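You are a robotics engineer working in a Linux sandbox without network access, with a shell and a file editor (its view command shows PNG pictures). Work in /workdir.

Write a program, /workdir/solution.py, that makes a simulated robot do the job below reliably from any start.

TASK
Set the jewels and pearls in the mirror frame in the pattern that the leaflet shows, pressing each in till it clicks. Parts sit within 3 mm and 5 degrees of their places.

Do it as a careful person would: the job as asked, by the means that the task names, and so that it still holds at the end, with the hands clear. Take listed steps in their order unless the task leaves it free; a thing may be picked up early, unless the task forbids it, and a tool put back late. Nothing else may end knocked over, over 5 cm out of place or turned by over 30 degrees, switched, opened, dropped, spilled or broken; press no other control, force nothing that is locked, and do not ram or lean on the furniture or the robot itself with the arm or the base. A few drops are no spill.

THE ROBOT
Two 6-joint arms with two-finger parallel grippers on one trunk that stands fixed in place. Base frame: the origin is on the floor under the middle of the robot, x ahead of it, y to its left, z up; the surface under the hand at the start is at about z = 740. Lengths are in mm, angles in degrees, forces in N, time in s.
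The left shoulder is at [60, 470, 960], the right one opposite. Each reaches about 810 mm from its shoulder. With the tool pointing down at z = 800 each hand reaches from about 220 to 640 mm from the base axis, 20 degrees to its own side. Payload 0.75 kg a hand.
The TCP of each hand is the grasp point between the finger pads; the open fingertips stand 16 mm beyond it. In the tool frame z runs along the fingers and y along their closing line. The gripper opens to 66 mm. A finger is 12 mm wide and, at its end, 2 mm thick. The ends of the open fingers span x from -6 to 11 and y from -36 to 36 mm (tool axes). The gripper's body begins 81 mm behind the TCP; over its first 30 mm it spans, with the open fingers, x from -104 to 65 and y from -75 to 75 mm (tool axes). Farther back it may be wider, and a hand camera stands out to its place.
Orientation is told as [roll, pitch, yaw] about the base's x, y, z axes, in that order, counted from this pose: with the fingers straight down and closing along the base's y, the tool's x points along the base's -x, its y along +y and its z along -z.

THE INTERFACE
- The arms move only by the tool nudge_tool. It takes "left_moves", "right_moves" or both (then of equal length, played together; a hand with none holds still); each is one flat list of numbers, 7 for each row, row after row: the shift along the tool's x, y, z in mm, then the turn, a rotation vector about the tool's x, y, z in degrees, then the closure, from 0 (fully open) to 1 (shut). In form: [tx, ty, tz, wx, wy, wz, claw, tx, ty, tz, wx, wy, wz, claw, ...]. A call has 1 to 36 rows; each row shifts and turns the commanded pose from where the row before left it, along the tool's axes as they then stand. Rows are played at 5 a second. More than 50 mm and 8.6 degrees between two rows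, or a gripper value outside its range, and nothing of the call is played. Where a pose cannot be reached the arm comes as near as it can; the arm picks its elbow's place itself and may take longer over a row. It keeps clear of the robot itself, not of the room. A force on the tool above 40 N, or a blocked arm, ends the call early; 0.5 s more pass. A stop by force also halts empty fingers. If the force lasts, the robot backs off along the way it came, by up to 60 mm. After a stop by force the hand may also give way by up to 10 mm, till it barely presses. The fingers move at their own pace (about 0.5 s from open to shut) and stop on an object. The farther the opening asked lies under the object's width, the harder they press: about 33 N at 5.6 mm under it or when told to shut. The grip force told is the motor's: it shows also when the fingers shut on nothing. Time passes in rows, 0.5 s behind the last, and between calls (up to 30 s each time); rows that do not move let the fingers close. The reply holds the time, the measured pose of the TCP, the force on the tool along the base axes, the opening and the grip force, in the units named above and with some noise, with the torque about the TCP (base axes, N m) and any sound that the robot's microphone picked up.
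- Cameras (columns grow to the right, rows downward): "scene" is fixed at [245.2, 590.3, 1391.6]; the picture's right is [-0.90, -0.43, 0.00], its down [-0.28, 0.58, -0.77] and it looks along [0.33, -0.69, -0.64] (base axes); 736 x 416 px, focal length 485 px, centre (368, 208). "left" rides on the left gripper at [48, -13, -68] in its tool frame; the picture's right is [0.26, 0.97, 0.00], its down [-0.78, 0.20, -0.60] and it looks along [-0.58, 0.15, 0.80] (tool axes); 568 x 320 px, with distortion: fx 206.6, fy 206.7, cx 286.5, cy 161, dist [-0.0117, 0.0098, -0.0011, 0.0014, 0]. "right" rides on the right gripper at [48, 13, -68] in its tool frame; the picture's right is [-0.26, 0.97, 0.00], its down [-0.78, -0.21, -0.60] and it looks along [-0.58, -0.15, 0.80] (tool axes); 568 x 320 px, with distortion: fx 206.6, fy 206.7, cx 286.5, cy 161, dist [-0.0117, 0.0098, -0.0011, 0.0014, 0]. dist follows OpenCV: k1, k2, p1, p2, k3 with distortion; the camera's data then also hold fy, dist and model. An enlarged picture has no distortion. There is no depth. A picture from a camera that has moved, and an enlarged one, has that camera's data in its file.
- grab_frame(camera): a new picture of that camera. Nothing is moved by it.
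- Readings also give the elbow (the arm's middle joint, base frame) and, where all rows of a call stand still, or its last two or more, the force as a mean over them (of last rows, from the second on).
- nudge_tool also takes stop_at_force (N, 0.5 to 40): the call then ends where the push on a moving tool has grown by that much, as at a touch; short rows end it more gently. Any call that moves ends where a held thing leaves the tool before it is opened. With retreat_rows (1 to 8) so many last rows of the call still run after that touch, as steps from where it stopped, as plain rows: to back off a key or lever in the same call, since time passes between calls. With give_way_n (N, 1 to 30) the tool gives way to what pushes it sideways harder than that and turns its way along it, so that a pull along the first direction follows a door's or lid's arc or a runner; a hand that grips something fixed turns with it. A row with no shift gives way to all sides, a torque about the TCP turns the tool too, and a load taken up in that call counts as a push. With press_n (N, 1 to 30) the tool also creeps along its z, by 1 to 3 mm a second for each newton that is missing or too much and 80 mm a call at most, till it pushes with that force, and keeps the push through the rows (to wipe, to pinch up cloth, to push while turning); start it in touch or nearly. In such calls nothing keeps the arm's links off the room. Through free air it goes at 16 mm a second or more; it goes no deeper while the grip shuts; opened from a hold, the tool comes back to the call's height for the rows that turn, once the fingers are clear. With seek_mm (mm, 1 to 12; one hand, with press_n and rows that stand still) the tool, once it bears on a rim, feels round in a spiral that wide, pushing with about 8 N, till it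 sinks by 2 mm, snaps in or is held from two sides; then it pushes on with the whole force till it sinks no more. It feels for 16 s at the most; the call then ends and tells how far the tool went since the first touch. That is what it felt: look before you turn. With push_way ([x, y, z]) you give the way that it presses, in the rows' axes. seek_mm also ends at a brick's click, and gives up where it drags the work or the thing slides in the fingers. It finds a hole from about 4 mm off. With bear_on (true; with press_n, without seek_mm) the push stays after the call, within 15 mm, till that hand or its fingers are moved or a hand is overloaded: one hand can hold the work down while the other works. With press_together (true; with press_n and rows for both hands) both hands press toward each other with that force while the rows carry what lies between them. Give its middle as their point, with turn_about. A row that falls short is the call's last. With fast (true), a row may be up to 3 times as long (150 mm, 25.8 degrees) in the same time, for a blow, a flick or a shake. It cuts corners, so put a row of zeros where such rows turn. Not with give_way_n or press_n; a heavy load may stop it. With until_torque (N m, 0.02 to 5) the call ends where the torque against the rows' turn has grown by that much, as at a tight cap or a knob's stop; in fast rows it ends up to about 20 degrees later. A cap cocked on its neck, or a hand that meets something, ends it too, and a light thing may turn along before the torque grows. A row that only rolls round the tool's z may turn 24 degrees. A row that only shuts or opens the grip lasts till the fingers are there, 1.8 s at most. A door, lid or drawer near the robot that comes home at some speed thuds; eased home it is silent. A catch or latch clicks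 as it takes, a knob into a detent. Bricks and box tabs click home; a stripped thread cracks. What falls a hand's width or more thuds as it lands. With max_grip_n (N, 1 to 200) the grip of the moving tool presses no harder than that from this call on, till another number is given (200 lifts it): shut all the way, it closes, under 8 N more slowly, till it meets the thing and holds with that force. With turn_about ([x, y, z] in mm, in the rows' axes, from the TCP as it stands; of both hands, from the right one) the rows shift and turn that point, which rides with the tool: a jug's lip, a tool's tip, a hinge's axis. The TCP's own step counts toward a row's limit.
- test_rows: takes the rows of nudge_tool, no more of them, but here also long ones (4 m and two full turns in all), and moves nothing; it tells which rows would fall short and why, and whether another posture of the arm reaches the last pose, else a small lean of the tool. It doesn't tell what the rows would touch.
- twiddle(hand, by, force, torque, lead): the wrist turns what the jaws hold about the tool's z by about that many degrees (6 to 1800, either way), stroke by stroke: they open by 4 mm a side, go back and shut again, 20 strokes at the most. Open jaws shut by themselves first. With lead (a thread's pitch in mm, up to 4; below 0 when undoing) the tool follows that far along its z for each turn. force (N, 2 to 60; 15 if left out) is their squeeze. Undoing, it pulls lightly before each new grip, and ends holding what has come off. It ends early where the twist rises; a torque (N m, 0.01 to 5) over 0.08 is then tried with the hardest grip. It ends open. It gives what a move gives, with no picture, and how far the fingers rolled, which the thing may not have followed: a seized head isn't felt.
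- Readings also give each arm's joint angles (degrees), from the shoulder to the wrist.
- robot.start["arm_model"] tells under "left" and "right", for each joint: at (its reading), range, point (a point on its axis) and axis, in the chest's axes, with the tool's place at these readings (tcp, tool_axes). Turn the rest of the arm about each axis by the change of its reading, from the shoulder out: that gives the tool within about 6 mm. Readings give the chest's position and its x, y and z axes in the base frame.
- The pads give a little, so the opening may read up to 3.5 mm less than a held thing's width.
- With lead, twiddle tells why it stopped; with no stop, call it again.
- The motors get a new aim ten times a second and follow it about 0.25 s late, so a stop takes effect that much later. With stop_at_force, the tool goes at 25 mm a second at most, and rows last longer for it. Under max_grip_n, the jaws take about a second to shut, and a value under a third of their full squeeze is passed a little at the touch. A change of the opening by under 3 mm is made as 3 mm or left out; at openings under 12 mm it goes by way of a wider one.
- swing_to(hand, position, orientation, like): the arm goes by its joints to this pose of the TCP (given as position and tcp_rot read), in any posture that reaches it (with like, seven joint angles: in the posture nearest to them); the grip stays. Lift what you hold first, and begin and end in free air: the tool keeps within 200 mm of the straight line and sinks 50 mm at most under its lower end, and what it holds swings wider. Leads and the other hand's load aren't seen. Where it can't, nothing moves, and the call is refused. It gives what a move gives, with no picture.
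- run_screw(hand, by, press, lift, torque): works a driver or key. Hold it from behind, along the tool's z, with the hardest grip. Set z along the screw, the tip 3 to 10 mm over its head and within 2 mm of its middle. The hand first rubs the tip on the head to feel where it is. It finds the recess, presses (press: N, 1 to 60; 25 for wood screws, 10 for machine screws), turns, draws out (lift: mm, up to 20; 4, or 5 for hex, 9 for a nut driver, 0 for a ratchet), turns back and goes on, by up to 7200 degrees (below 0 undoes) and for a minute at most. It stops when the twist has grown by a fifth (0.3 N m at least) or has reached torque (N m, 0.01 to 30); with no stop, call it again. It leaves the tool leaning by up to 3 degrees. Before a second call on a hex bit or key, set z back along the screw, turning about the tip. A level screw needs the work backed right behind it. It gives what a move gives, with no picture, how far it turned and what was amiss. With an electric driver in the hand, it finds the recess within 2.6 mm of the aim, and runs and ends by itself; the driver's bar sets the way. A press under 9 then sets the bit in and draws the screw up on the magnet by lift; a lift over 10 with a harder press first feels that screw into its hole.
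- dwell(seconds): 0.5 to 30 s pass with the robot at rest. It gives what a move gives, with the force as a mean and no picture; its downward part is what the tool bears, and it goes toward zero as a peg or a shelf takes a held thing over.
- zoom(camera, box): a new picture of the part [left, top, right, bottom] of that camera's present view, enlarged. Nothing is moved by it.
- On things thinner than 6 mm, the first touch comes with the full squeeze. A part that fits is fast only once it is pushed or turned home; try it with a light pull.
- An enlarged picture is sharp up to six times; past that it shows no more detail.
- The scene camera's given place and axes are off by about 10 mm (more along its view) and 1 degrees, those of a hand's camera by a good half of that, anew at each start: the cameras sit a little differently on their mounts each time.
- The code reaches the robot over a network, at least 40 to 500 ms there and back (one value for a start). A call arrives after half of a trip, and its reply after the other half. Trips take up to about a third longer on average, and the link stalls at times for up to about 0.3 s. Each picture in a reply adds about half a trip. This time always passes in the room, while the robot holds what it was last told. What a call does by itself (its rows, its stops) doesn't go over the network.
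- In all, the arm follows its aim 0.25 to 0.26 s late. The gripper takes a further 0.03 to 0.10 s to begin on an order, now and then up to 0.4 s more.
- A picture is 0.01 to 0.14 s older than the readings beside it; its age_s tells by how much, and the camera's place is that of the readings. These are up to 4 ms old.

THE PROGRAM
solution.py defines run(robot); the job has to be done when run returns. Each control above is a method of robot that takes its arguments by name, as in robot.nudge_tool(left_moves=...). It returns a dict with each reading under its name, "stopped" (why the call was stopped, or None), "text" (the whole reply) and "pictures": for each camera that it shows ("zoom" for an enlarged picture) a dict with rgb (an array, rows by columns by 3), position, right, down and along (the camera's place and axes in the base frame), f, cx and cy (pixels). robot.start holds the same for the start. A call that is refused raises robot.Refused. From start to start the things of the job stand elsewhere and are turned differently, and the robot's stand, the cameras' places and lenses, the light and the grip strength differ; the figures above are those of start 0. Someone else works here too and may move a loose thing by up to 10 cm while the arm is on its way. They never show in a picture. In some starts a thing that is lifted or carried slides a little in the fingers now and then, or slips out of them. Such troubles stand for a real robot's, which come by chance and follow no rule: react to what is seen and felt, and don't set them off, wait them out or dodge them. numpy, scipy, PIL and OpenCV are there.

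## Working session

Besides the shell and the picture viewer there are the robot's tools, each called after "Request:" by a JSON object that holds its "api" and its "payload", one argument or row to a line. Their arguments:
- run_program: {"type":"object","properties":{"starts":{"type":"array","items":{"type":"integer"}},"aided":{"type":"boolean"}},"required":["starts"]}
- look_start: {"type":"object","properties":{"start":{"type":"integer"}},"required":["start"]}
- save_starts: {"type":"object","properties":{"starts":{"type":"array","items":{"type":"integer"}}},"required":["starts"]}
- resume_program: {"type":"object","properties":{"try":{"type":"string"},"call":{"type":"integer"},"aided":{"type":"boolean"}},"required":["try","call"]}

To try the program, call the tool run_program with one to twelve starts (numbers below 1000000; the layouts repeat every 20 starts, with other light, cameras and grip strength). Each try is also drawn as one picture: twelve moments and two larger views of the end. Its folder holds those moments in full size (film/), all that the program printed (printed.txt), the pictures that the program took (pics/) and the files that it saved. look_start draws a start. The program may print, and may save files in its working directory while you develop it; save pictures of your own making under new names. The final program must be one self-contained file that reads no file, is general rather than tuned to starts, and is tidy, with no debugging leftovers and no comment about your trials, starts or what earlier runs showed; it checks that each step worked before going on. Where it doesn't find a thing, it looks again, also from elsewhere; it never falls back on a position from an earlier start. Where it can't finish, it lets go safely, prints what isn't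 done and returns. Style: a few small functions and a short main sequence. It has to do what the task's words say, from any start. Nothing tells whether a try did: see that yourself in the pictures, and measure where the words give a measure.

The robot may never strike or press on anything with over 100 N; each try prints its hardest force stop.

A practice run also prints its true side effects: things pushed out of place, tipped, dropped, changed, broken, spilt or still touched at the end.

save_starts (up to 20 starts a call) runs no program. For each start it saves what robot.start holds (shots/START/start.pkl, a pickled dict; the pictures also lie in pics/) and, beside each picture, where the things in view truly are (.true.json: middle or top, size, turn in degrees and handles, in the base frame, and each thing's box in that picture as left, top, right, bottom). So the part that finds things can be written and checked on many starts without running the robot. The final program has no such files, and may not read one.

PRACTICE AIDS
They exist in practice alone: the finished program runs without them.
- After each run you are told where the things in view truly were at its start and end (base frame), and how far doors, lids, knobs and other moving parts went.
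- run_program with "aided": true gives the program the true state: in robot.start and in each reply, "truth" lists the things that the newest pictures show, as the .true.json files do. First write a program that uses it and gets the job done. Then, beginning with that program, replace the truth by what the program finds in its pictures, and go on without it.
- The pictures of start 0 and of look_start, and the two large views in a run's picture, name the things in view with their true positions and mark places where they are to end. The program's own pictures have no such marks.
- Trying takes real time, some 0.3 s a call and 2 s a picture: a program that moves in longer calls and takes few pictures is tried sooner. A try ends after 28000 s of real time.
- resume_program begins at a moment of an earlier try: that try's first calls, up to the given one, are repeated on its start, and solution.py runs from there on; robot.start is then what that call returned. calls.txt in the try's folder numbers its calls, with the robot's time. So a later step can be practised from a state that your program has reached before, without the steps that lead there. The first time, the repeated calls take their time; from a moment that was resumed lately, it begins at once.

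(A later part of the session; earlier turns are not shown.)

Request:
{"api": "run_program", "payload": {
  "starts": [101,111,112,113,114,116,117,118,119,120,121,122],
  "aided": true
}}

```text
start 101: the program ran to its end; ended at 1084 s after 821 calls; force stops 2, the hardest at 40 N; side effects: none; picture: runs/016_start101/film.png
truly, at the start (base frame, mm): square purple jewel middle [485.0, 215.0, 758.0], turned -90.0 degrees; dome pearl middle [615.0, -235.0, 759.0], turned -90.0 degrees; round pink jewel middle [485.0, 275.0, 758.0], turned -90.0 degrees; dome pearl middle [615.0, 275.0, 759.0], turned -90.0 degrees; square purple jewel middle [550.0, 155.0, 758.0], turned -90.0 degrees; round blue jewel middle [550.0, -175.0, 758.0], turned -90.0 degrees; round blue jewel middle [485.0, 155.0, 758.0], turned -90.0 degrees; dome pearl middle [550.0, 275.0, 759.0], turned -90.0 degrees; dome pearl middle [550.0, 215.0, 759.0], turned -90.0 degrees; round pink jewel middle [550.0, -295.0, 758.0], turned -90.0 degrees; round pink jewel middle [485.0, -295.0, 758.0], turned -90.0 degrees; square purple jewel middle [615.0, -295.0, 758.0], turned -90.0 degrees; round blue jewel middle [550.0, -235.0, 758.0], turned -90.0 degrees; dome pearl middle [615.0, 155.0, 759.0], turned -90.0 degrees; round blue jewel middle [485.0, -235.0, 758.0], turned -90.0 degrees; square purple jewel middle [615.0, 215.0, 758.0], turned -90.0 degrees
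truly, at the end (base frame, mm): square purple jewel middle [476.0, 70.0, 769.0], turned 179.0 degrees; dome pearl middle [634.0, -53.0, 770.0], turned -29.0 degrees; round pink jewel middle [516.0, 69.0, 769.0], turned -114.0 degrees; dome pearl middle [635.0, 27.0, 770.0], turned -115.0 degrees; square purple jewel middle [473.0, -90.0, 769.0], turned 179.0 degrees; round blue jewel middle [593.0, -92.0, 769.0], turned -84.0 degrees; round blue jewel middle [596.0, 68.0, 769.0], turned -51.0 degrees; dome pearl middle [475.0, -10.0, 770.0], turned -126.0 degrees; dome pearl middle [556.0, 69.0, 770.0], turned -130.0 degrees; round pink jewel middle [635.0, -13.0, 769.0], turned -25.0 degrees; round pink jewel middle [513.0, -91.0, 769.0], turned -70.0 degrees; square purple jewel middle [633.0, -93.0, 769.0], turned -91.0 degrees; round blue jewel middle [475.0, 30.0, 769.0], turned -65.0 degrees; dome pearl middle [553.0, -91.0, 770.0], turned -100.0 degrees; round blue jewel middle [474.0, -50.0, 769.0], turned -74.0 degrees; square purple jewel middle [636.0, 67.0, 769.0], turned -91.0 degrees

start 111: the program ran to its end; ended at 1252 s after 791 calls; force stops 0; side effects: none; picture: runs/016_start111/film.png
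truly, at the start (base frame, mm): square purple jewel middle [485.0, 215.0, 758.0], turned -90.0 degrees; dome pearl middle [615.0, -235.0, 759.0], turned -90.0 degrees; round pink jewel middle [485.0, 275.0, 758.0], turned -90.0 degrees; dome pearl middle [615.0, 275.0, 759.0], turned -90.0 degrees; square purple jewel middle [550.0, 155.0, 758.0], turned -90.0 degrees; round blue jewel middle [550.0, -175.0, 758.0], turned -90.0 degrees; round blue jewel middle [485.0, 155.0, 758.0], turned -90.0 degrees; dome pearl middle [550.0, 275.0, 759.0], turned -90.0 degrees; dome pearl middle [550.0, 215.0, 759.0], turned -90.0 degrees; round pink jewel middle [550.0, -295.0, 758.0], turned -90.0 degrees; round pink jewel middle [485.0, -295.0, 758.0], turned -90.0 degrees; square purple jewel middle [615.0, -295.0, 758.0], turned -90.0 degrees; round blue jewel middle [550.0, -235.0, 758.0], turned -90.0 degrees; dome pearl middle [615.0, 155.0, 759.0], turned -90.0 degrees; round blue jewel middle [485.0, -235.0, 758.0], turned -90.0 degrees; square purple jewel middle [615.0, 215.0, 758.0], turned -90.0 degrees
truly, at the end (base frame, mm): square purple jewel middle [470.0, 55.0, 769.0], turned -176.0 degrees; dome pearl middle [637.0, -55.0, 770.0], turned -53.0 degrees; round pink jewel middle [510.0, 57.0, 769.0], turned -110.0 degrees; dome pearl middle [632.0, 25.0, 770.0], turned -113.0 degrees; square purple jewel middle [480.0, -105.0, 769.0], turned -177.0 degrees; round blue jewel middle [473.0, 15.0, 769.0], turned -72.0 degrees; round blue jewel middle [590.0, 62.0, 769.0], turned -91.0 degrees; dome pearl middle [550.0, 60.0, 770.0], turned -110.0 degrees; dome pearl middle [475.0, -25.0, 770.0], turned -116.0 degrees; round pink jewel middle [635.0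, -15.0, 769.0], turned -22.0 degrees; round pink jewel middle [520.0, -102.0, 769.0], turned -64.0 degrees; square purple jewel middle [639.0, -95.0, 769.0], turned -86.0 degrees; round blue jewel middle [600.0, -98.0, 769.0], turned -73.0 degrees; dome pearl middle [560.0, -100.0, 770.0], turned -97.0 degrees; round blue jewel middle [477.0, -65.0, 769.0], turned -75.0 degrees; square purple jewel middle [630.0, 64.0, 769.0], turned -86.0 degrees

start 112: the program ran to its end; ended at 906 s after 715 calls; force stops 0; side effects: none; picture: runs/016_start112/film.png
truly, at the start (base frame, mm): square purple jewel middle [485.0, 215.0, 758.0], turned -90.0 degrees; dome pearl middle [615.0, -235.0, 759.0], turned -90.0 degrees; round pink jewel middle [485.0, 275.0, 758.0], turned -90.0 degrees; dome pearl middle [615.0, 275.0, 759.0], turned -90.0 degrees; square purple jewel middle [550.0, 155.0, 758.0], turned -90.0 degrees; round blue jewel middle [550.0, -175.0, 758.0], turned -90.0 degrees; round blue jewel middle [485.0, 155.0, 758.0], turned -90.0 degrees; dome pearl middle [550.0, 275.0, 759.0], turned -90.0 degrees; dome pearl middle [550.0, 215.0, 759.0], turned -90.0 degrees; round pink jewel middle [550.0, -295.0, 758.0], turned -90.0 degrees; round pink jewel middle [485.0, -295.0, 758.0], turned -90.0 degrees; square purple jewel middle [615.0, -295.0, 758.0], turned -90.0 degrees; round blue jewel middle [550.0, -235.0, 758.0], turned -90.0 degrees; dome pearl middle [615.0, 155.0, 759.0], turned -90.0 degrees; round blue jewel middle [485.0, -235.0, 758.0], turned -90.0 degrees; square purple jewel middle [615.0, 215.0, 758.0], turned -90.0 degrees
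truly, at the end (base frame, mm): square purple jewel middle [466.0, 49.0, 769.0], turned -175.0 degrees; dome pearl middle [636.0, -56.0, 770.0], turned -44.0 degrees; round pink jewel middle [506.0, 53.0, 769.0], turned -109.0 degrees; dome pearl middle [560.0, -103.0, 770.0], turned -93.0 degrees; square purple jewel middle [625.0, 63.0, 769.0], turned -85.0 degrees; round blue jewel middle [469.0, 10.0, 769.0], turned -72.0 degrees; round blue jewel middle [586.0, 60.0, 769.0], turned -90.0 degrees; dome pearl middle [546.0, 56.0, 770.0], turned -109.0 degrees; dome pearl middle [473.0, -30.0, 770.0], turned -114.0 degrees; round pink jewel middle [632.0, -16.0, 769.0], turned -12.0 degrees; round pink jewel middle [520.0, -107.0, 769.0], turned -65.0 degrees; square purple jewel middle [639.0, -96.0, 769.0], turned -85.0 degrees; round blue jewel middle [476.0, -70.0, 769.0], turned -71.0 degrees; dome pearl middle [629.0, 23.0, 770.0], turned -98.0 degrees; round blue jewel middle [599.0, -100.0, 769.0], turned -77.0 degrees; square purple jewel middle [480.0, -110.0, 769.0], turned -175.0 degrees

start 113: the program ran to its end; ended at 1112 s after 762 calls; force stops 2, the hardest at 40 N; side effects: none; picture: runs/016_start113/film.png
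truly, at the start (base frame, mm): square purple jewel middle [485.0, 215.0, 758.0], turned -90.0 degrees; dome pearl middle [615.0, -235.0, 759.0], turned -90.0 degrees; round pink jewel middle [485.0, 275.0, 758.0], turned -90.0 degrees; dome pearl middle [615.0, 275.0, 759.0], turned -90.0 degrees; square purple jewel middle [550.0, 155.0, 758.0], turned -90.0 degrees; round blue jewel middle [550.0, -175.0, 758.0], turned -90.0 degrees; round blue jewel middle [485.0, 155.0, 758.0], turned -90.0 degrees; dome pearl middle [550.0, 275.0, 759.0], turned -90.0 degrees; dome pearl middle [550.0, 215.0, 759.0], turned -90.0 degrees; round pink jewel middle [550.0, -295.0, 758.0], turned -90.0 degrees; round pink jewel middle [485.0, -295.0, 758.0], turned -90.0 degrees; square purple jewel middle [615.0, -295.0, 758.0], turned -90.0 degrees; round blue jewel middle [550.0, -235.0, 758.0], turned -90.0 degrees; dome pearl middle [615.0, 155.0, 759.0], turned -90.0 degrees; round blue jewel middle [485.0, -235.0, 758.0], turned -90.0 degrees; square purple jewel middle [615.0, 215.0, 758.0], turned -90.0 degrees
truly, at the end (base frame, mm): square purple jewel middle [463.0, 54.0, 769.0], turned -176.0 degrees; dome pearl middle [631.0, -54.0, 770.0], turned -51.0 degrees; round pink jewel middle [503.0, 57.0, 769.0], turned -110.0 degrees; dome pearl middle [626.0, 26.0, 770.0], turned -110.0 degrees; square purple jewel middle [623.0, 66.0, 769.0], turned -86.0 degrees; round blue jewel middle [466.0, 14.0, 769.0], turned -71.0 degrees; round blue jewel middle [583.0, 63.0, 769.0], turned -89.0 degrees; dome pearl middle [543.0, 60.0, 770.0], turned -114.0 degrees; dome pearl middle [469.0, -26.0, 770.0], turned -115.0 degrees; round pink jewel middle [628.0, -14.0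, 769.0], turned -23.0 degrees; round pink jewel middle [515.0, -102.0, 769.0], turned -64.0 degrees; square purple jewel middle [634.0, -94.0, 769.0], turned -86.0 degrees; round blue jewel middle [472.0, -65.0, 769.0], turned -70.0 degrees; dome pearl middle [554.0, -100.0, 770.0], turned -125.0 degrees; round blue jewel middle [594.0, -97.0, 769.0], turned -77.0 degrees; square purple jewel middle [475.0, -105.0, 769.0], turned -178.0 degrees

start 114: the program ran to its end; ended at 1264 s after 884 calls; force stops 0; side effects: none; picture: runs/016_start114/film.png
truly, at the start (base frame, mm): square purple jewel middle [485.0, 215.0, 758.0], turned -90.0 degrees; dome pearl middle [615.0, -235.0, 759.0], turned -90.0 degrees; round pink jewel middle [485.0, 275.0, 758.0], turned -90.0 degrees; dome pearl middle [615.0, 275.0, 759.0], turned -90.0 degrees; square purple jewel middle [550.0, 155.0, 758.0], turned -90.0 degrees; round blue jewel middle [550.0, -175.0, 758.0], turned -90.0 degrees; round blue jewel middle [485.0, 155.0, 758.0], turned -90.0 degrees; dome pearl middle [550.0, 275.0, 759.0], turned -90.0 degrees; dome pearl middle [550.0, 215.0, 759.0], turned -90.0 degrees; round pink jewel middle [550.0, -295.0, 758.0], turned -90.0 degrees; round pink jewel middle [485.0, -295.0, 758.0], turned -90.0 degrees; square purple jewel middle [615.0, -295.0, 758.0], turned -90.0 degrees; round blue jewel middle [550.0, -235.0, 758.0], turned -90.0 degrees; dome pearl middle [615.0, 155.0, 759.0], turned -90.0 degrees; round blue jewel middle [485.0, -235.0, 758.0], turned -90.0 degrees; square purple jewel middle [615.0, 215.0, 758.0], turned -90.0 degrees
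truly, at the end (base frame, mm): square purple jewel middle [471.0, 60.0, 769.0], turned -174.0 degrees; dome pearl middle [642.0, -43.0, 770.0], turned -66.0 degrees; round pink jewel middle [511.0, 64.0, 769.0], turned -110.0 degrees; dome pearl middle [634.0, 37.0, 770.0], turned -112.0 degrees; square purple jewel middle [630.0, 76.0, 769.0], turned -84.0 degrees; round blue jewel middle [475.0, 20.0, 769.0], turned -71.0 degrees; round blue jewel middle [590.0, 72.0, 769.0], turned -91.0 degrees; dome pearl middle [550.0, 68.0, 770.0], turned -112.0 degrees; dome pearl middle [479.0, -19.0, 770.0], turned -114.0 degrees; round pink jewel middle [638.0, -3.0, 769.0], turned -29.0 degrees; round pink jewel middle [527.0, -95.0, 769.0], turned -65.0 degrees; square purple jewel middle [646.0, -83.0, 769.0], turned -84.0 degrees; round blue jewel middle [606.0, -87.0, 769.0], turned -73.0 degrees; dome pearl middle [567.0, -91.0, 770.0], turned -98.0 degrees; round blue jewel middle [483.0, -59.0, 769.0], turned -57.0 degrees; square purple jewel middle [487.0, -99.0, 769.0], turned -175.0 degrees

start 116: the program ran to its end; ended at 984 s after 792 calls; force stops 0; side effects: none; picture: runs/016_start116/film.png
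truly, at the start (base frame, mm): square purple jewel middle [485.0, 215.0, 758.0], turned -90.0 degrees; dome pearl middle [615.0, -235.0, 759.0], turned -90.0 degrees; round pink jewel middle [485.0, 275.0, 758.0], turned -90.0 degrees; dome pearl middle [615.0, 275.0, 759.0], turned -90.0 degrees; square purple jewel middle [550.0, 155.0, 758.0], turned -90.0 degrees; round blue jewel middle [550.0, -175.0, 758.0], turned -90.0 degrees; round blue jewel middle [485.0, 155.0, 758.0], turned -90.0 degrees; dome pearl middle [550.0, 275.0, 759.0], turned -90.0 degrees; dome pearl middle [550.0, 215.0, 759.0], turned -90.0 degrees; round pink jewel middle [550.0, -295.0, 758.0], turned -90.0 degrees; round pink jewel middle [485.0, -295.0, 758.0], turned -90.0 degrees; square purple jewel middle [615.0, -295.0, 758.0], turned -90.0 degrees; round blue jewel middle [550.0, -235.0, 758.0], turned -90.0 degrees; dome pearl middle [615.0, 155.0, 759.0], turned -90.0 degrees; round blue jewel middle [485.0, -235.0, 758.0], turned -90.0 degrees; square purple jewel middle [615.0, 215.0, 758.0], turned -90.0 degrees
truly, at the end (base frame, mm): square purple jewel middle [467.0, 55.0, 769.0], turned -176.0 degrees; dome pearl middle [633.0, -56.0, 770.0], turned -56.0 degrees; round pink jewel middle [507.0, 57.0, 769.0], turned -116.0 degrees; dome pearl middle [629.0, 24.0, 770.0], turned -113.0 degrees; square purple jewel middle [627.0, 64.0, 769.0], turned -86.0 degrees; round blue jewel middle [469.0, 15.0, 769.0], turned -71.0 degrees; round blue jewel middle [587.0, 62.0, 769.0], turned -93.0 degrees; dome pearl middle [471.0, -24.0, 770.0], turned -124.0 degrees; dome pearl middle [547.0, 60.0, 770.0], turned -106.0 degrees; round pink jewel middle [631.0, -16.0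, 769.0], turned -23.0 degrees; round pink jewel middle [515.0, -102.0, 769.0], turned -67.0 degrees; square purple jewel middle [635.0, -96.0, 769.0], turned -177.0 degrees; round blue jewel middle [473.0, -64.0, 769.0], turned -71.0 degrees; dome pearl middle [555.0, -100.0, 770.0], turned -83.0 degrees; round blue jewel middle [595.0, -98.0, 769.0], turned -78.0 degrees; square purple jewel middle [475.0, -104.0, 769.0], turned -177.0 degrees

start 117: the program ran to its end; ended at 916 s after 767 calls; force stops 0; side effects: none; picture: runs/016_start117/film.png
truly, at the start (base frame, mm): square purple jewel middle [485.0, 215.0, 758.0], turned -90.0 degrees; dome pearl middle [615.0, -235.0, 759.0], turned -90.0 degrees; round pink jewel middle [485.0, 275.0, 758.0], turned -90.0 degrees; dome pearl middle [615.0, 275.0, 759.0], turned -90.0 degrees; square purple jewel middle [550.0, 155.0, 758.0], turned -90.0 degrees; round blue jewel middle [550.0, -175.0, 758.0], turned -90.0 degrees; round blue jewel middle [485.0, 155.0, 758.0], turned -90.0 degrees; dome pearl middle [550.0, 275.0, 759.0], turned -90.0 degrees; dome pearl middle [550.0, 215.0, 759.0], turned -90.0 degrees; round pink jewel middle [550.0, -295.0, 758.0], turned -90.0 degrees; round pink jewel middle [485.0, -295.0, 758.0], turned -90.0 degrees; square purple jewel middle [615.0, -295.0, 758.0], turned -90.0 degrees; round blue jewel middle [550.0, -235.0, 758.0], turned -90.0 degrees; dome pearl middle [615.0, 155.0, 759.0], turned -90.0 degrees; round blue jewel middle [485.0, -235.0, 758.0], turned -90.0 degrees; square purple jewel middle [615.0, 215.0, 758.0], turned -90.0 degrees
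truly, at the end (base frame, mm): square purple jewel middle [462.0, 40.0, 769.0], turned -170.0 degrees; dome pearl middle [639.0, -53.0, 770.0], turned -63.0 degrees; round pink jewel middle [501.0, 46.0, 769.0], turned -109.0 degrees; dome pearl middle [541.0, 53.0, 770.0], turned -112.0 degrees; square purple jewel middle [620.0, 65.0, 769.0], turned -80.0 degrees; round blue jewel middle [606.0, -99.0, 769.0], turned -77.0 degrees; round blue jewel middle [580.0, 59.0, 769.0], turned -86.0 degrees; dome pearl middle [626.0, 26.0, 770.0], turned -109.0 degrees; dome pearl middle [475.0, -39.0, 770.0], turned -114.0 degrees; round pink jewel middle [633.0, -14.0, 769.0], turned -7.0 degrees; round pink jewel middle [527.0, -112.0, 769.0], turned -62.0 degrees; square purple jewel middle [646.0, -93.0, 769.0], turned -81.0 degrees; round blue jewel middle [481.0, -79.0, 769.0], turned -72.0 degrees; dome pearl middle [567.0, -105.0, 770.0], turned -124.0 degrees; round blue jewel middle [468.0, 0.0, 769.0], turned -70.0 degrees; square purple jewel middle [488.0, -118.0, 769.0], turned -171.0 degrees

start 118: the program ran to its end; ended at 1234 s after 813 calls; force stops 0; side effects: none; picture: runs/016_start118/film.png
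truly, at the start (base frame, mm): square purple jewel middle [485.0, 215.0, 758.0], turned -90.0 degrees; dome pearl middle [615.0, -235.0, 759.0], turned -90.0 degrees; round pink jewel middle [485.0, 275.0, 758.0], turned -90.0 degrees; dome pearl middle [615.0, 275.0, 759.0], turned -90.0 degrees; square purple jewel middle [550.0, 155.0, 758.0], turned -90.0 degrees; round blue jewel middle [550.0, -175.0, 758.0], turned -90.0 degrees; round blue jewel middle [485.0, 155.0, 758.0], turned -90.0 degrees; dome pearl middle [550.0, 275.0, 759.0], turned -90.0 degrees; dome pearl middle [550.0, 215.0, 759.0], turned -90.0 degrees; round pink jewel middle [550.0, -295.0, 758.0], turned -90.0 degrees; round pink jewel middle [485.0, -295.0, 758.0], turned -90.0 degrees; square purple jewel middle [615.0, -295.0, 758.0], turned -90.0 degrees; round blue jewel middle [550.0, -235.0, 758.0], turned -90.0 degrees; dome pearl middle [615.0, 155.0, 759.0], turned -90.0 degrees; round blue jewel middle [485.0, -235.0, 758.0], turned -90.0 degrees; square purple jewel middle [615.0, 215.0, 758.0], turned -90.0 degrees
truly, at the end (base frame, mm): square purple jewel middle [473.0, 56.0, 769.0], turned -175.0 degrees; dome pearl middle [641.0, -51.0, 770.0], turned -67.0 degrees; round pink jewel middle [512.0, 59.0, 769.0], turned -109.0 degrees; dome pearl middle [635.0, 29.0, 770.0], turned -111.0 degrees; square purple jewel middle [485.0, -103.0, 769.0], turned -176.0 degrees; round blue jewel middle [476.0, 16.0, 769.0], turned -88.0 degrees; round blue jewel middle [592.0, 66.0, 769.0], turned -91.0 degrees; dome pearl middle [479.0, -24.0, 770.0], turned -122.0 degrees; dome pearl middle [552.0, 62.0, 770.0], turned -104.0 degrees; round pink jewel middle [638.0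, -11.0, 769.0], turned -31.0 degrees; round pink jewel middle [525.0, -100.0, 769.0], turned -64.0 degrees; square purple jewel middle [645.0, -91.0, 769.0], turned -86.0 degrees; round blue jewel middle [605.0, -94.0, 769.0], turned -73.0 degrees; dome pearl middle [565.0, -97.0, 770.0], turned -81.0 degrees; round blue jewel middle [482.0, -64.0, 769.0], turned -75.0 degrees; square purple jewel middle [632.0, 69.0, 769.0], turned -85.0 degrees

start 119: the program ran to its end; ended at 1125 s after 797 calls; force stops 2, the hardest at 40 N; side effects: none; picture: runs/016_start119/film.png
truly, at the start (base frame, mm): square purple jewel middle [485.0, 215.0, 758.0], turned -90.0 degrees; dome pearl middle [615.0, -235.0, 759.0], turned -90.0 degrees; round pink jewel middle [485.0, 275.0, 758.0], turned -90.0 degrees; dome pearl middle [615.0, 275.0, 759.0], turned -90.0 degrees; square purple jewel middle [550.0, 155.0, 758.0], turned -90.0 degrees; round blue jewel middle [550.0, -175.0, 758.0], turned -90.0 degrees; round blue jewel middle [485.0, 155.0, 758.0], turned -90.0 degrees; dome pearl middle [550.0, 275.0, 759.0], turned -90.0 degrees; dome pearl middle [550.0, 215.0, 759.0], turned -90.0 degrees; round pink jewel middle [550.0, -295.0, 758.0], turned -90.0 degrees; round pink jewel middle [485.0, -295.0, 758.0], turned -90.0 degrees; square purple jewel middle [615.0, -295.0, 758.0], turned -90.0 degrees; round blue jewel middle [550.0, -235.0, 758.0], turned -90.0 degrees; dome pearl middle [615.0, 155.0, 759.0], turned -90.0 degrees; round blue jewel middle [485.0, -235.0, 758.0], turned -90.0 degrees; square purple jewel middle [615.0, 215.0, 758.0], turned -90.0 degrees
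truly, at the end (base frame, mm): square purple jewel middle [474.0, 63.0, 769.0], turned -178.0 degrees; dome pearl middle [639.0, -51.0, 770.0], turned -59.0 degrees; round pink jewel middle [514.0, 65.0, 769.0], turned -110.0 degrees; dome pearl middle [636.0, 29.0, 770.0], turned -126.0 degrees; square purple jewel middle [634.0, 69.0, 769.0], turned -87.0 degrees; round blue jewel middle [476.0, 23.0, 769.0], turned -54.0 degrees; round blue jewel middle [594.0, 68.0, 769.0], turned -91.0 degrees; dome pearl middle [554.0, 66.0, 770.0], turned -111.0 degrees; dome pearl middle [477.0, -17.0, 770.0], turned -116.0 degrees; round pink jewel middle [637.0, -11.0, 769.0], turned -28.0 degrees; round pink jewel middle [520.0, -95.0, 768.0], turned -65.0 degrees; square purple jewel middle [640.0, -91.0, 769.0], turned -88.0 degrees; round blue jewel middle [600.0, -92.0, 769.0], turned -75.0 degrees; dome pearl middle [560.0, -94.0, 770.0], turned -82.0 degrees; round blue jewel middle [479.0, -57.0, 769.0], turned -104.0 degrees; square purple jewel middle [480.0, -97.0, 769.0], turned -178.0 degrees

start 120: the program ran to its end; ended at 1100 s after 915 calls; force stops 0; side effects: none; picture: runs/016_start120/film.png
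truly, at the start (base frame, mm): square purple jewel middle [485.0, 215.0, 758.0], turned -90.0 degrees; dome pearl middle [615.0, -235.0, 759.0], turned -90.0 degrees; round pink jewel middle [485.0, 275.0, 758.0], turned -90.0 degrees; dome pearl middle [615.0, 275.0, 759.0], turned -90.0 degrees; square purple jewel middle [550.0, 155.0, 758.0], turned -90.0 degrees; round blue jewel middle [550.0, -175.0, 758.0], turned -90.0 degrees; round blue jewel middle [485.0, 155.0, 758.0], turned -90.0 degrees; dome pearl middle [550.0, 275.0, 759.0], turned -90.0 degrees; dome pearl middle [550.0, 215.0, 759.0], turned -90.0 degrees; round pink jewel middle [550.0, -295.0, 758.0], turned -90.0 degrees; round pink jewel middle [485.0, -295.0, 758.0], turned -90.0 degrees; square purple jewel middle [615.0, -295.0, 758.0], turned -90.0 degrees; round blue jewel middle [550.0, -235.0, 758.0], turned -90.0 degrees; dome pearl middle [615.0, 155.0, 759.0], turned -90.0 degrees; round blue jewel middle [485.0, -235.0, 758.0], turned -90.0 degrees; square purple jewel middle [615.0, 215.0, 758.0], turned -90.0 degrees
truly, at the end (base frame, mm): square purple jewel middle [470.0, 51.0, 769.0], turned -173.0 degrees; dome pearl middle [643.0, -50.0, 770.0], turned -42.0 degrees; round pink jewel middle [510.0, 55.0, 769.0], turned -109.0 degrees; dome pearl middle [634.0, 29.0, 770.0], turned -111.0 degrees; square purple jewel middle [629.0, 69.0, 769.0], turned -83.0 degrees; round blue jewel middle [484.0, -68.0, 769.0], turned -78.0 degrees; round blue jewel middle [589.0, 64.0, 769.0], turned -91.0 degrees; dome pearl middle [550.0, 60.0, 770.0], turned -111.0 degrees; dome pearl middle [479.0, -29.0, 770.0], turned -115.0 degrees; round pink jewel middle [638.0, -11.0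, 769.0], turned -25.0 degrees; round pink jewel middle [528.0, -104.0, 769.0], turned -62.0 degrees; square purple jewel middle [647.0, -90.0, 769.0], turned 5.0 degrees; round blue jewel middle [607.0, -95.0, 769.0], turned -72.0 degrees; dome pearl middle [568.0, -99.0, 770.0], turned -95.0 degrees; round blue jewel middle [475.0, 11.0, 769.0], turned -70.0 degrees; square purple jewel middle [488.0, -108.0, 769.0], turned -174.0 degrees

start 121: the program ran to its end; ended at 586 s after 481 calls; force stops 0; side effects: none; picture: runs/016_start121/film.png
truly, at the start (base frame, mm): square purple jewel middle [485.0, 215.0, 758.0], turned -90.0 degrees; dome pearl middle [615.0, -235.0, 759.0], turned -90.0 degrees; round pink jewel middle [485.0, 275.0, 758.0], turned -90.0 degrees; dome pearl middle [615.0, 275.0, 759.0], turned -90.0 degrees; square purple jewel middle [550.0, 155.0, 758.0], turned -90.0 degrees; round blue jewel middle [550.0, -175.0, 758.0], turned -90.0 degrees; round blue jewel middle [485.0, 155.0, 758.0], turned -90.0 degrees; dome pearl middle [550.0, 275.0, 759.0], turned -90.0 degrees; dome pearl middle [550.0, 215.0, 759.0], turned -90.0 degrees; round pink jewel middle [550.0, -295.0, 758.0], turned -90.0 degrees; round pink jewel middle [485.0, -295.0, 758.0], turned -90.0 degrees; square purple jewel middle [615.0, -295.0, 758.0], turned -90.0 degrees; round blue jewel middle [550.0, -235.0, 758.0], turned -90.0 degrees; dome pearl middle [615.0, 155.0, 759.0], turned -90.0 degrees; round blue jewel middle [485.0, -235.0, 758.0], turned -90.0 degrees; square purple jewel middle [615.0, 215.0, 758.0], turned -90.0 degrees
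truly, at the end (base frame, mm): square purple jewel middle [485.0, 215.0, 758.0], turned -90.0 degrees; dome pearl middle [615.0, -235.0, 759.0], turned -90.0 degrees; round pink jewel middle [485.0, 275.0, 758.0], turned -90.0 degrees; dome pearl middle [615.0, 275.0, 759.0], turned -90.0 degrees; square purple jewel middle [550.0, 155.0, 758.0], turned -90.0 degrees; round blue jewel middle [550.0, -175.0, 758.0], turned -90.0 degrees; round blue jewel middle [485.0, 155.0, 758.0], turned -90.0 degrees; dome pearl middle [550.0, 275.0, 759.0], turned -90.0 degrees; dome pearl middle [550.0, 215.0, 759.0], turned -90.0 degrees; round pink jewel middle [550.0, -295.0, 758.0], turned -90.0 degrees; round pink jewel middle [485.0, -295.0, 758.0], turned -90.0 degrees; square purple jewel middle [475.0, -90.0, 769.0], turned -89.0 degrees; round blue jewel middle [550.0, -235.0, 758.0], turned -90.0 degrees; dome pearl middle [615.0, 155.0, 759.0], turned -90.0 degrees; round blue jewel middle [485.0, -235.0, 758.0], turned -90.0 degrees; square purple jewel middle [615.0, 215.0, 758.0], turned -90.0 degrees
Stopped: not every purple jewel could be set. Sockets not done: [(-2, -1), (-2, 0), (-2, 1), (-2, 2), (-1, -2), (-1, 2), (0, -2), (0, 2), (1, -2), (1, 2), (2, -2), (2, -1), (2, 0), (2, 1), (2, 2)]

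start 122: the program ran to its end; ended at 1030 s after 855 calls; force stops 1, the hardest at 40 N; side effects: none; picture: runs/016_start122/film.png
truly, at the start (base frame, mm): square purple jewel middle [485.0, 215.0, 758.0], turned -90.0 degrees; dome pearl middle [615.0, -235.0, 759.0], turned -90.0 degrees; round pink jewel middle [485.0, 275.0, 758.0], turned -90.0 degrees; dome pearl middle [615.0, 275.0, 759.0], turned -90.0 degrees; square purple jewel middle [550.0, 155.0, 758.0], turned -90.0 degrees; round blue jewel middle [550.0, -175.0, 758.0], turned -90.0 degrees; round blue jewel middle [485.0, 155.0, 758.0], turned -90.0 degrees; dome pearl middle [550.0, 275.0, 759.0], turned -90.0 degrees; dome pearl middle [550.0, 215.0, 759.0], turned -90.0 degrees; round pink jewel middle [550.0, -295.0, 758.0], turned -90.0 degrees; round pink jewel middle [485.0, -295.0, 758.0], turned -90.0 degrees; square purple jewel middle [615.0, -295.0, 758.0], turned -90.0 degrees; round blue jewel middle [550.0, -235.0, 758.0], turned -90.0 degrees; dome pearl middle [615.0, 155.0, 759.0], turned -90.0 degrees; round blue jewel middle [485.0, -235.0, 758.0], turned -90.0 degrees; square purple jewel middle [615.0, 215.0, 758.0], turned -90.0 degrees
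truly, at the end (base frame, mm): square purple jewel middle [469.0, 48.0, 769.0], turned -172.0 degrees; dome pearl middle [642.0, -53.0, 770.0], turned -66.0 degrees; round pink jewel middle [509.0, 52.0, 769.0], turned -109.0 degrees; dome pearl middle [633.0, 27.0, 770.0], turned -109.0 degrees; square purple jewel middle [628.0, 66.0, 769.0], turned -82.0 degrees; round blue jewel middle [483.0, -72.0, 769.0], turned -78.0 degrees; round blue jewel middle [589.0, 62.0, 769.0], turned -90.0 degrees; dome pearl middle [479.0, -32.0, 770.0], turned -125.0 degrees; dome pearl middle [549.0, 57.0, 770.0], turned -103.0 degrees; round pink jewel middle [638.0, -13.0, 769.0], turned -13.0 degrees; round pink jewel middle [528.0, -107.0, 769.0], turned -64.0 degrees; square purple jewel middle [647.0, -93.0, 769.0], turned -84.0 degrees; round blue jewel middle [607.0, -97.0, 769.0], turned -55.0 degrees; dome pearl middle [568.0, -102.0, 770.0], turned -80.0 degrees; round blue jewel middle [474.0, 8.0, 769.0], turned -70.0 degrees; square purple jewel middle [488.0, -111.0, 769.0], turned -174.0 degrees
```

```bash
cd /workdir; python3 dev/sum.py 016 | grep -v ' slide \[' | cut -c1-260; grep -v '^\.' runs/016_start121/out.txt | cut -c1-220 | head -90
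```

```text
## 016_start101
  86s right purple [ 617.1 -306.2] (2, -2) F purp(575,-56,769 y-87 t1) HT
  267s left purple [493.  207.6] (-2, 2) LOST
  555s right pink [ 552.6 -306.2] (2, 0) [.travel@578 orce on the tool passed its limit at 40 N (the readings are ] [.push@601 rce on the tool passed its limit at 40 N (the readings are f] F pink(567,20,770 y-21 t2) HT
  790s left blue [484.1 141.2] (1, 2) F blue(521,99,771 y-83 t15) HF HF HT
  1034s right blue [ 476.8 -241.8] (-2, -1) T ! END [] [553.6 -22.1 761.2  -2. ]
## 016_start111
  1195s right blue [ 489.4 -225.9] (-2, -1) T ! END [] [555.5 -12.3 762.3   4.4]
## 016_start112
  504s right pink [ 555.4 -295.6] (2, 0) F pink(568,12,770 y-14 t2) HT
  860s right blue [ 549.8 -235.2] (-2, -1) T ! END [] [554.6 -23.8 762.7   4.9]
## 016_start113
  677s right pink [ 555.1 -305.1] (2, 0) F pink(559,13,771 y-22 t0) [.push@767 rce on the tool passed its limit at 40 N (the readings are f] HF [.push@792 rce on the tool passed its limit at 40 N (the readings are f] HT
  1048s right blue [ 548.  -247.7] (-2, -1) T ! END [] [553.9 -32.8 764.    2.8]
## 016_start114
  120s right purple [ 618.5 -300.5] (2, -2) F purp(569,-68,772 y-85 t4) HF HF HF
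  781s right pink [ 552.2 -299.3] (2, 0) F pink(564,12,772 y-30 t2) HT
  1210s right blue [ 481.8 -233. ] (-2, -1) T ! END [] [560.7 -11.7 763.1   5.5]
## 016_start116
  236s right purple [ 621.1 -290.8] (2, -2) LOST
  625s right pink [ 552.6 -299.8] (2, 0) F pink(561,10,770 y-23 t2) HF HT
  941s right blue [ 552.8 -235.3] (-2, -1) T ! END [] [556.6 -18.9 764.    3.1]
## 016_start117
  473s left pearl [390.7 332.2] (0, 2) LOST
  558s right pink [ 550.6 -299.3] (2, 0) F pink(554,10,770 y-11 t0) HT
  871s right blue [ 552.1 -230.3] (-2, -1) T ! END [] [557.6 -21.2 761.6  10.1]
## 016_start118
  123s left purple [556.6 148.3] (-2, -2) F purp(406,-78,772 y-176 t1) HT
  369s left pearl [618.2 151.4] (0, -2) F pear(486,-75,771 y-83 t3) HT
  751s right pink [ 551.8 -288.8] (2, 0) F pink(561,8,771 y-32 t5) HT
  1176s right blue [ 479.8 -237.3] (-2, -1) T ! END [] [559.1 -20.8 766.2   4. ]
## 016_start119
  88s right purple [ 613.4 -296.6] (2, -2) [.push@146 rce on the tool passed its limit at 40 N (the readings are f] T
  549s right pearl [ 614.  -238.6] (2, -1) F pear(577,-22,770 y-61 t5) HF [.push@658 rce on the tool passed its limit at 40 N (the readings are f] HT
  664s right pink [ 549.1 -296.7] (2, 0) F pink(573,16,770 y-29 t2) HT
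  798s right pink [ 484.9 -296.7] (-1, -2) F pink(457,-70,769 y-64 t0)
  1059s right blue [ 478.5 -237.6] (-2, -1) T ! END [] [553.3 -21.7 761.6   1.4]
## 016_start120
  100s right purple [ 628.2 -310.8] (2, -2) F purp(566,-66,772 y-86 t7) HF HF HF
  308s left purple [625.3 220.7] (-2, -2) F purp(407,-77,770 y-178 t4) HT
  706s right pink [ 561.2 -310.8] (2, 0) F pink(559,13,770 y-28 t1) HT
  1062s right blue [ 547.  -183.5] (-2, -1) T ! END [] [565.5 -23.7 764.    6.3]
## 016_start121
  248s left purple [474.8 217.4] (-2, 2) LOST
  263s left purple [538.6 157.1] (-2, 2) LOST
  287s left purple [482.5 198.8] (-2, 2) LOST
  304s left purple [615.  202.1] (-2, 2) LOST
  383s left purple [467.8 188.6] (-2, 2) LOST
  399s left purple [532.5 134. ] (-2, 2) LOST
  436s left purple [468.  189.2] (-2, 2) LOST
  482s left purple [467.8 188.5] (-2, 2) LOST
  520s left purple [468.2 188.4] (-2, 2) LOST
  560s left purple [468.  188.7] (-2, 2) LOST ! Stopped not every purple jewel could be set ! END [(-2, -1), (-2, 0), (-2, 1), (-2, 2), (-1, -2), (-1, 2), (0, -2), (0, 2), (1, -2), (1, 2), (2, -2), (2, -1), (2, 0), (2, 1), (2, 2)] [547.6 -19.7 772.6   2.1]
## 016_start122
  611s right pink [ 549.8 -293.3] (2, 0) [.push@656 rce on the tool passed its limit at 40 N (the readings are f] F pink(561,14,770 y-14 t2) HT
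  981s right blue [ 535.5 -183.5] (-2, -1) T ! END [] [556.5 -25.5 765.4   6.6]
mount [ 57.4 -19.3 -81.3]
mount [ 53.9  14.1 -72.2]
   pattern 2.91
pattern ['purple', 'blue', 'pearl', 'blue', 'purple', 'pink', 'pink', 'pearl', 'pearl', 'blue', 'blue', 'purple', 'pearl', 'pink', 'pearl', 'purple']
   find_frame 0.71
   frame [ -4.5  33.2 -14.4  -4.2  -2.9   0.1] 0.24 d001
   find_frame 0.36
   frame [-31.   18.8   1.5   6.7  -4.1  -7.7] 0.50 d002
   frame [-3.  -4.3  8.1  0.5 -0.4  1. ] 0.49 d003
   frame [28.5 26.5  1.8  1.9 -4.5  4.9] 0.47 d004
   frame [ 2.3 -1.1 -2.1  0.1  0.8  0.1] 0.49 d005
===== slide [-53.1  13.8   0. ] [542.1 -11.8 763.   -0. ]
   hook (-2, 1) [-53.1  13.8   0. ] (6 az-15 t6) left
   frame [  6.  -10.9   7.1  -0.   -0.2  -0.1] 0.39 d006
   frame [-5.4  7.5 -0.1  0.3 -0.2  0. ] 0.47 d007
   frame [ 0.4  2.   0.2  0.2 -0.1  0.1] 0.50 d008
===== slide [-54.   16.7   0. ] [543.  -14.7 765.2   0.4]
   hook (-2, 1) [-54.   16.7   0. ] (7 az-17 t8) left
   frame [ 3.8 -8.4  2.8  0.2 -0.3  0. ] 0.41 d009
   frame [-3.3  7.2 -0.6  0.2 -0.  -0. ] 0.48 d010
   frame [ 0.6  1.9  0.1  0.1 -0.1  0.1] 0.50 d011
===== slide [-54.7  17.6   0. ] [543.7 -15.6 766.    0.6]
   hook (-2, 1) [-54.7  17.6   0. ] (7 az-18 t8) left
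   frame [ 3.7 -7.9  1.7  0.1 -0.3 -0.1] 0.42 d012
   frame [-3.2  6.8 -0.8  0.1  0.   0.1] 0.48 d013
   frame [ 0.4  1.8  0.   0.1 -0.   0.1] 0.50 d014
===== slide [-55.4  18.1   0. ] [544.4 -16.1 766.7   0.9]
   hook (-2, 1) [-55.4  18.1   0. ] (7 az-18 t8) left
   frame [ 2.8 -7.6  1.6  0.2 -0.4  0.1] 0.42 d015
   frame [-2.2  6.3 -0.7  0.   0.1  0. ] 0.49 d016
   frame [-0.2  1.8 -0.6  0.1  0.   0. ] 0.50 d017
===== slide [-55.9  18.8   0. ] [544.9 -16.8 767.4   1. ]
   hook (-2, 1) [-55.9  18.8   0. ] (7 az-19 t8) left
   frame [ 2.9 -7.   1.1 -0.  -0.3 -0.1] 0.41 d018
   frame [-2.6  5.8 -0.9 -0.1  0.2 -0.2] 0.48 d019
   frame [ 0.1  1.7 -0.3  0.1  0.   0.2] 0.50 d020
   spot 16 [('pu', 475, 217), ('pu', 539, 157), ('pu', 599, -297), ('pu', 605, 216), ('pe', 366, 173), ('pe', 540, 217), ('pe', 545, 271), ('pe', 601, -238), ('pe', 606, 155), ('pe', 607, 277), ('pi', 468, -294), ('pi', 
   spot 16 [('pu', 475, 217), ('pu', 539, 157), ('pu', 605, 216), ('pe', 540, 217), ('pe', 541, 278), ('pe', 606, 155), ('pe', 607, 277), ('pi', 474, 279), ('bl', 468, -233), ('bl', 473, 158), ('bl', 535, -174)] d022
   spot 16 [('pu', 600, -297), ('pe', 601, -238), ('pi', 468, -294), ('pi', 533, -296), ('bl', 468, -233), ('bl', 534, -233), ('bl', 535, -174)] d023
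===== slide [-56.2  19.    0. ] [545.2 -17.  768.1   0.9]
   hook (-2, 1) [-56.2  19.    0. ] (7 az-19 t8) left
   frame [ 2.3 -6.1  0.7  0.2 -0.1  0.1] 0.41 d024
   frame [-1.   0.7 -0.2 -0.2  0.1 -0.1] 0.49 d025
   frame [-0.1  1.8 -0.7  0.1  0.1  0.1] 0.50 d026
===== slide [-57.1  19.7   0. ] [546.1 -17.7 769.2   1.3]
   hook (-2, 1) [-57.1  19.7   0. ] (7 az-19 t8) left
   frame [ 2.2 -5.4  0.8  0.4  0.2  0.3] 0.43 d027
   frame [-0.8  0.6  0.2 -0.1  0.  -0.3] 0.49 d028
   frame [-0.1  1.8 -0.6 -0.   0.1  0.1] 0.52 d029
===== slide [-58.3  20.4   0. ] [547.3 -18.4 771.1   1.5]
   hook (-2, 1) [-58.3  20.4   0. ] (8 az-19 t10) left
   frame [ 1.4 -5.   0.2  0.5  0.2  0.3] 0.43 d030
   frame [-0.6  0.1 -0.  -0.2  0.  -0.2] 0.49 d031
   frame [-0.   1.9 -0.6  0.1  0.2  0.1] 0.50 d032
===== slide [-59.2  21.1   0. ] [548.2 -19.1 772.1   1.9]
   hook (-2, 1) [-59.2  21.1   0. ] (8 az-20 t10) left
   frame [ 0.8 -3.5  0.4 -0.3 -0.   0. ] 0.41 d033
   frame [-0.3  0.5 -0.2 -0.1  0.1 -0.1] 0.49 d034
   frame [-0.1  1.3 -0.6  0.1  0.2 -0. ] 0.51 d035
===== slide [-59.7  20.8   0. ] [548.7 -18.8 772.7   2.1]
   hook (-2, 1) [-59.7  20.8   0. ] (8 az-19 t10) left
   frame [ 1.  -3.1 -0.1 -0.1 -0.1  0.2] 0.42 d036
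   frame [-0.4  0.2  0.4 -0.1  0.   0. ] 0.50 d037
   frame [-0.4  1.1 -0.9  0.1  0.3  0. ] 0.53 d038
===== left purple [474.8 217.4] (-2, 2)
   spot 15 [('pu', 488, 200), ('pu', 615, 205), ('pe', 552, 263), ('pe', 555, 203), ('pe', 619, 268), ('pi', 480, 259)] d039
   jewel [487.4 199.  763.2] [-0.1 -1.3  4.   0.2  0.1  0.1] 0.68 in hand [-15.7 -14.   68.4] d040 purp(485,215,758 y-90 t0)
take purple 4.62 (2 az3 t0) (3 az-88 t0)
   jewel [486.3 195.4 762.9] [-1.  -3.7 -0.3  0.2  0.1 -0. ] 0.67 in hand [ 7.6 -3.7 46.2] d041 purp(485,215,758 y-90 t0)
   miss [ -4.2  -4.4 -23.6   1.4   1.5  -0.8]
   jewel [486.1 195.4 762.2] [-0.2  0.  -0.7  0.1  0.3  0.1] 0.64 in hand [ 2.6  0.9 24.1] d042 purp(485,215,758 y-90 t0)
   miss [-0.1  0.9 -1.6  0.1  0.5  0. ]
LOST purp(485,215,758 y-90 t0) pear(615,-235,759 y-90 t0) pink(485,275,758 y-90 t0) pear(615,275,759 y-90 t0) purp(550,155,758 y-90 t0) blue(550,-175,758 y-90 t0) blue(485,155,758 y-90 t0) pear(550,275,759 y-90 t0) pear(
===== left purple [538.6 157.1] (-2, 2)
   spot 16 [('pu', 482, 199), ('pu', 549, 140), ('pu', 611, 201), ('pe', 543, 201), ('pe', 547, 265), ('pe', 617, 143), ('pi', 479, 250), ('bl', 487, 136)] d044
   jewel [549.6 138.4 762.3] [ 1.  -2.   3.1  0.1  0.1  0.5] 0.68 in hand [-12.5 -18.5  64.6] d045 purp(550,155,758 y-90 t0)
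take purple 9.28 (4 az3 t4) (5 az-88 t4)
   jewel [548.4 135.4 761.8] [-1.1 -2.9 -0.5 -0.2  0.2 -0.2] 0.59 in hand [11.4  0.5 39.3] d046 purp(550,155,758 y-90 t0)
   miss [ -6.3  -0.3 -17.1   1.1   0.9  -0.1]
   jewel [548.3 135.9 761.1] [-0.1  0.5 -0.7 -0.   0.1  0.1] 0.62 in hand [ 3.7 -0.2 21.5] d047 purp(550,155,758 y-90 t0)
   miss [-0.1 -0.2  1.3 -0.1  0.1 -0.1]
   jewel [548.3 136.  760.9] [ 0.1  0.1 -0.2 -0.   0.1  0. ] 0.62 in hand [ 3.4 -0.3 22.1] d048 purp(550,155,758 y-90 t0)
   miss [ 0.2 -0.3  0.7  0.   0.   0.2]
LOST purp(485,215,758 y-90 t0) pear(615,-235,759 y-90 t0) pink(485,275,758 y-90 t0) pear(615,275,759 y-90 t0) purp(550,155,758 y-90 t0) blue(550,-175,758 y-90 t0) blue(485,155,758 y-90 t0) pear(550,275,759 y-90 t0) pear(
===== left purple [482.5 198.8] (-2, 2)
   spot 15 [('pu', 487, 196), ('pu', 615, 202), ('pe', 555, 201), ('pe', 610, 266), ('pi', 484, 257), ('bl', 490, 135)] d050
   jewel [487.4 195.9 761.7] [ 0.2 -0.3  2.5  0.1  0.1  0.1] 0.67 in hand [-3.1 -0.6 77.5] d051 purp(485,215,758 y-90 t0)
take purple 4.64 (2 az2 t0) (3 az-88 t0)
   jewel [486.4 194.7 762.9] [-1.  -1.3  1.2  0.4  0.2  0.2] 0.58 in hand [ 7.6  0.5 45. ] d052 purp(485,215,758 y-90 t0)
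   miss [ -4.1  -0.3 -22.5   1.6   2.3  -0.8]
```

```bash
cd /workdir; for d in runs/01[1356]_start*; do echo -n "$d "; grep '^mount' $d/out.txt | tr '\n' ' '; echo; done; ls runs/016_start121/pics | head; head -12 runs/016_start121/out.txt | cut -c1-200
```

```text
runs/011_start1 mount [ 43.  -10.5 -62.5] mount [ 37.9   4.7 -62.7] 
runs/011_start10 mount [ 44.5 -18.5 -70. ] mount [ 43.9  19.  -60.4] 
runs/011_start2 mount [ 42.5 -18.1 -70.6] mount [ 51.2  17.5 -78.8] 
runs/011_start4 mount [ 38.4 -11.3 -56.9] mount [ 41.4   8.2 -63.7] 
runs/011_start5 mount [ 51.4 -13.8 -70.8] mount [ 41.1  19.5 -64.5] 
runs/011_start6 mount [ 43.4 -11.6 -67.7] mount [ 45.4   9.  -71.1] 
runs/011_start7 mount [ 49.6 -17.  -66.5] mount [ 43.6  14.2 -66.5] 
runs/011_start9 mount [ 43.9 -14.3 -58.4] mount [ 45.3  11.4 -74.3] 
runs/013_start12 mount [ 49.1 -12.4 -70.4] mount [ 45.7  15.9 -63.1] 
runs/013_start13 mount [ 49.4 -13.9 -75.6] mount [ 52.3  19.1 -76.5] 
runs/013_start14 mount [ 43.3  -7.  -67.6] mount [ 46.3  16.  -73.6] 
runs/013_start16 mount [ 51.4 -14.2 -68.2] mount [ 39.7  11.1 -60.7] 
runs/013_start17 mount [ 44.8 -15.4 -73.3] mount [ 52.1  13.5 -65.9] 
runs/013_start18 mount [ 36.4  -8.6 -59.7] mount [ 44.7  11.9 -65.3] 
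runs/013_start19 mount [ 53.9 -14.7 -76.2] mount [ 52.9  11.1 -71.8] 
runs/013_start20 mount [ 52.9 -18.9 -71.3] mount [ 53.8  16.8 -79.2] 
runs/013_start21 mount [ 50.4 -21.9 -67.3] mount [ 55.8  12.3 -73.8] 
runs/013_start22 mount [ 42.8 -13.8 -66.1] mount [ 48.5   8.9 -70.6] 
runs/015_start100 mount [ 41.5 -12.1 -65.6] mount [ 41.3  16.9 -61. ] 
runs/015_start101 mount [ 42.   -5.1 -58.4] mount [ 51.2  12.5 -70.2] 
runs/015_start102 mount [ 41.2  -9.6 -70.7] mount [ 42.   10.9 -54.4] 
runs/015_start103 mount [ 55.7 -12.7 -76.8] mount [ 43.4  10.6 -71.4] 
runs/015_start104 mount [ 50.7  -8.3 -73.9] mount [ 47.2  14.9 -75.7] 
runs/015_start105 mount [ 43.  -15.1 -61.7] mount [ 39.3   5.4 -61.3] 
runs/015_start106 mount [ 54.7  -9.8 -76.3] mount [ 44.4  13.2 -70.9] 
runs/015_start107 mount [ 53.3 -10.  -76.7] mount [ 43.   16.2 -63.8] 
runs/015_start108 mount [ 49.7  -4.8 -74.7] mount [ 53.4  12.4 -71.5] 
runs/015_start109 mount [ 44.9 -17.8 -63.8] mount [ 45.4   7.5 -67.3] 
runs/015_start110 mount [ 50.4 -15.  -74.4] mount [ 50.3  14.7 -74.1] 
runs/015_start115 mount [ 51.2  -9.2 -76.5] mount [ 46.3   8.3 -65.4] 
runs/016_start101 mount [ 42.   -5.1 -58.4] mount [ 51.2  12.5 -70.2] 
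runs/016_start111 mount [ 50.9  -8.1 -71.9] mount [ 48.2  13.  -62.4] 
runs/016_start112 mount [ 47.5 -14.8 -65.6] mount [ 36.3  13.9 -61.9] 
runs/016_start113 mount [ 41.8 -10.1 -64.7] mount [ 46.5   9.5 -71.5] 
runs/016_start114 mount [ 38.6 -10.6 -62.5] mount [ 48.7   2.8 -69.4] 
runs/016_start116 mount [ 51.7 -11.8 -71.9] mount [ 40.7  15.8 -59.3] 
runs/016_start117 mount [ 50.1 -13.4 -69.6] mount [ 50.8  17.8 -78.1] 
runs/016_start118 mount [ 52.8 -14.5 -71.7] mount [ 46.2  15.1 -70.8] 
runs/016_start119 mount [ 44.6 -11.4 -59.1] mount [ 47.8  12.2 -66.7] 
runs/016_start120 mount [ 40.2  -8.7 -58.7] mount [ 52.9  16.3 -79.6] 
runs/016_start121 mount [ 57.4 -19.3 -81.3] mount [ 53.9  14.1 -72.2] 
runs/016_start122 mount [ 48.  -10.  -64.7] mount [ 51.5  13.3 -64.2] 
000_left.json
000_left.png
000_right.json
000_right.png
000_scene.json
000_scene.png
002_zoom.json
002_zoom.png
004_zoom.json
004_zoom.png
.travel l 2 tip [267.5 326.9 830.3] lag [ 2.5 -3.1  4.3 -0.6 -0.5 -0.1] F [ 0.5 -0.6  3.6] w 66.00
mount [ 57.4 -19.3 -81.3]
.travel r 5 tip [ 267.4 -326.6  823.8] lag [ 2.4  3.4 -2.2  0.2  0.1 -0.3] F [ 6.8  3.3 -3.6] w 66.00
mount [ 53.9  14.1 -72.2]
   pattern 2.91
pattern ['purple', 'blue', 'pearl', 'blue', 'purple', 'pink', 'pink', 'pearl', 'pearl', 'blue', 'blue', 'purple', 'pearl', 'pink', 'pearl', 'purple']
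   find_frame 0.71
.travel l 9 tip [534.2  15.2 853. ] lag [ 0.2  3.  -0.9  0.   0.5  0.2] F [-10.8  11.3  -0.2] w 66.00
   frame [ -4.5  33.2 -14.4  -4.2  -2.9   0.1] 0.24 d001
   find_frame 0.36
   frame [-31.   18.8   1.5   6.7  -4.1  -7.7] 0.50 d002
.travel l 14 tip [501.    6.1 795.4] lag [-1.2 -2.4  1.4 -0.4  0.4 -0. ] F [-11.6  12.5   0.8] w 66.00
```

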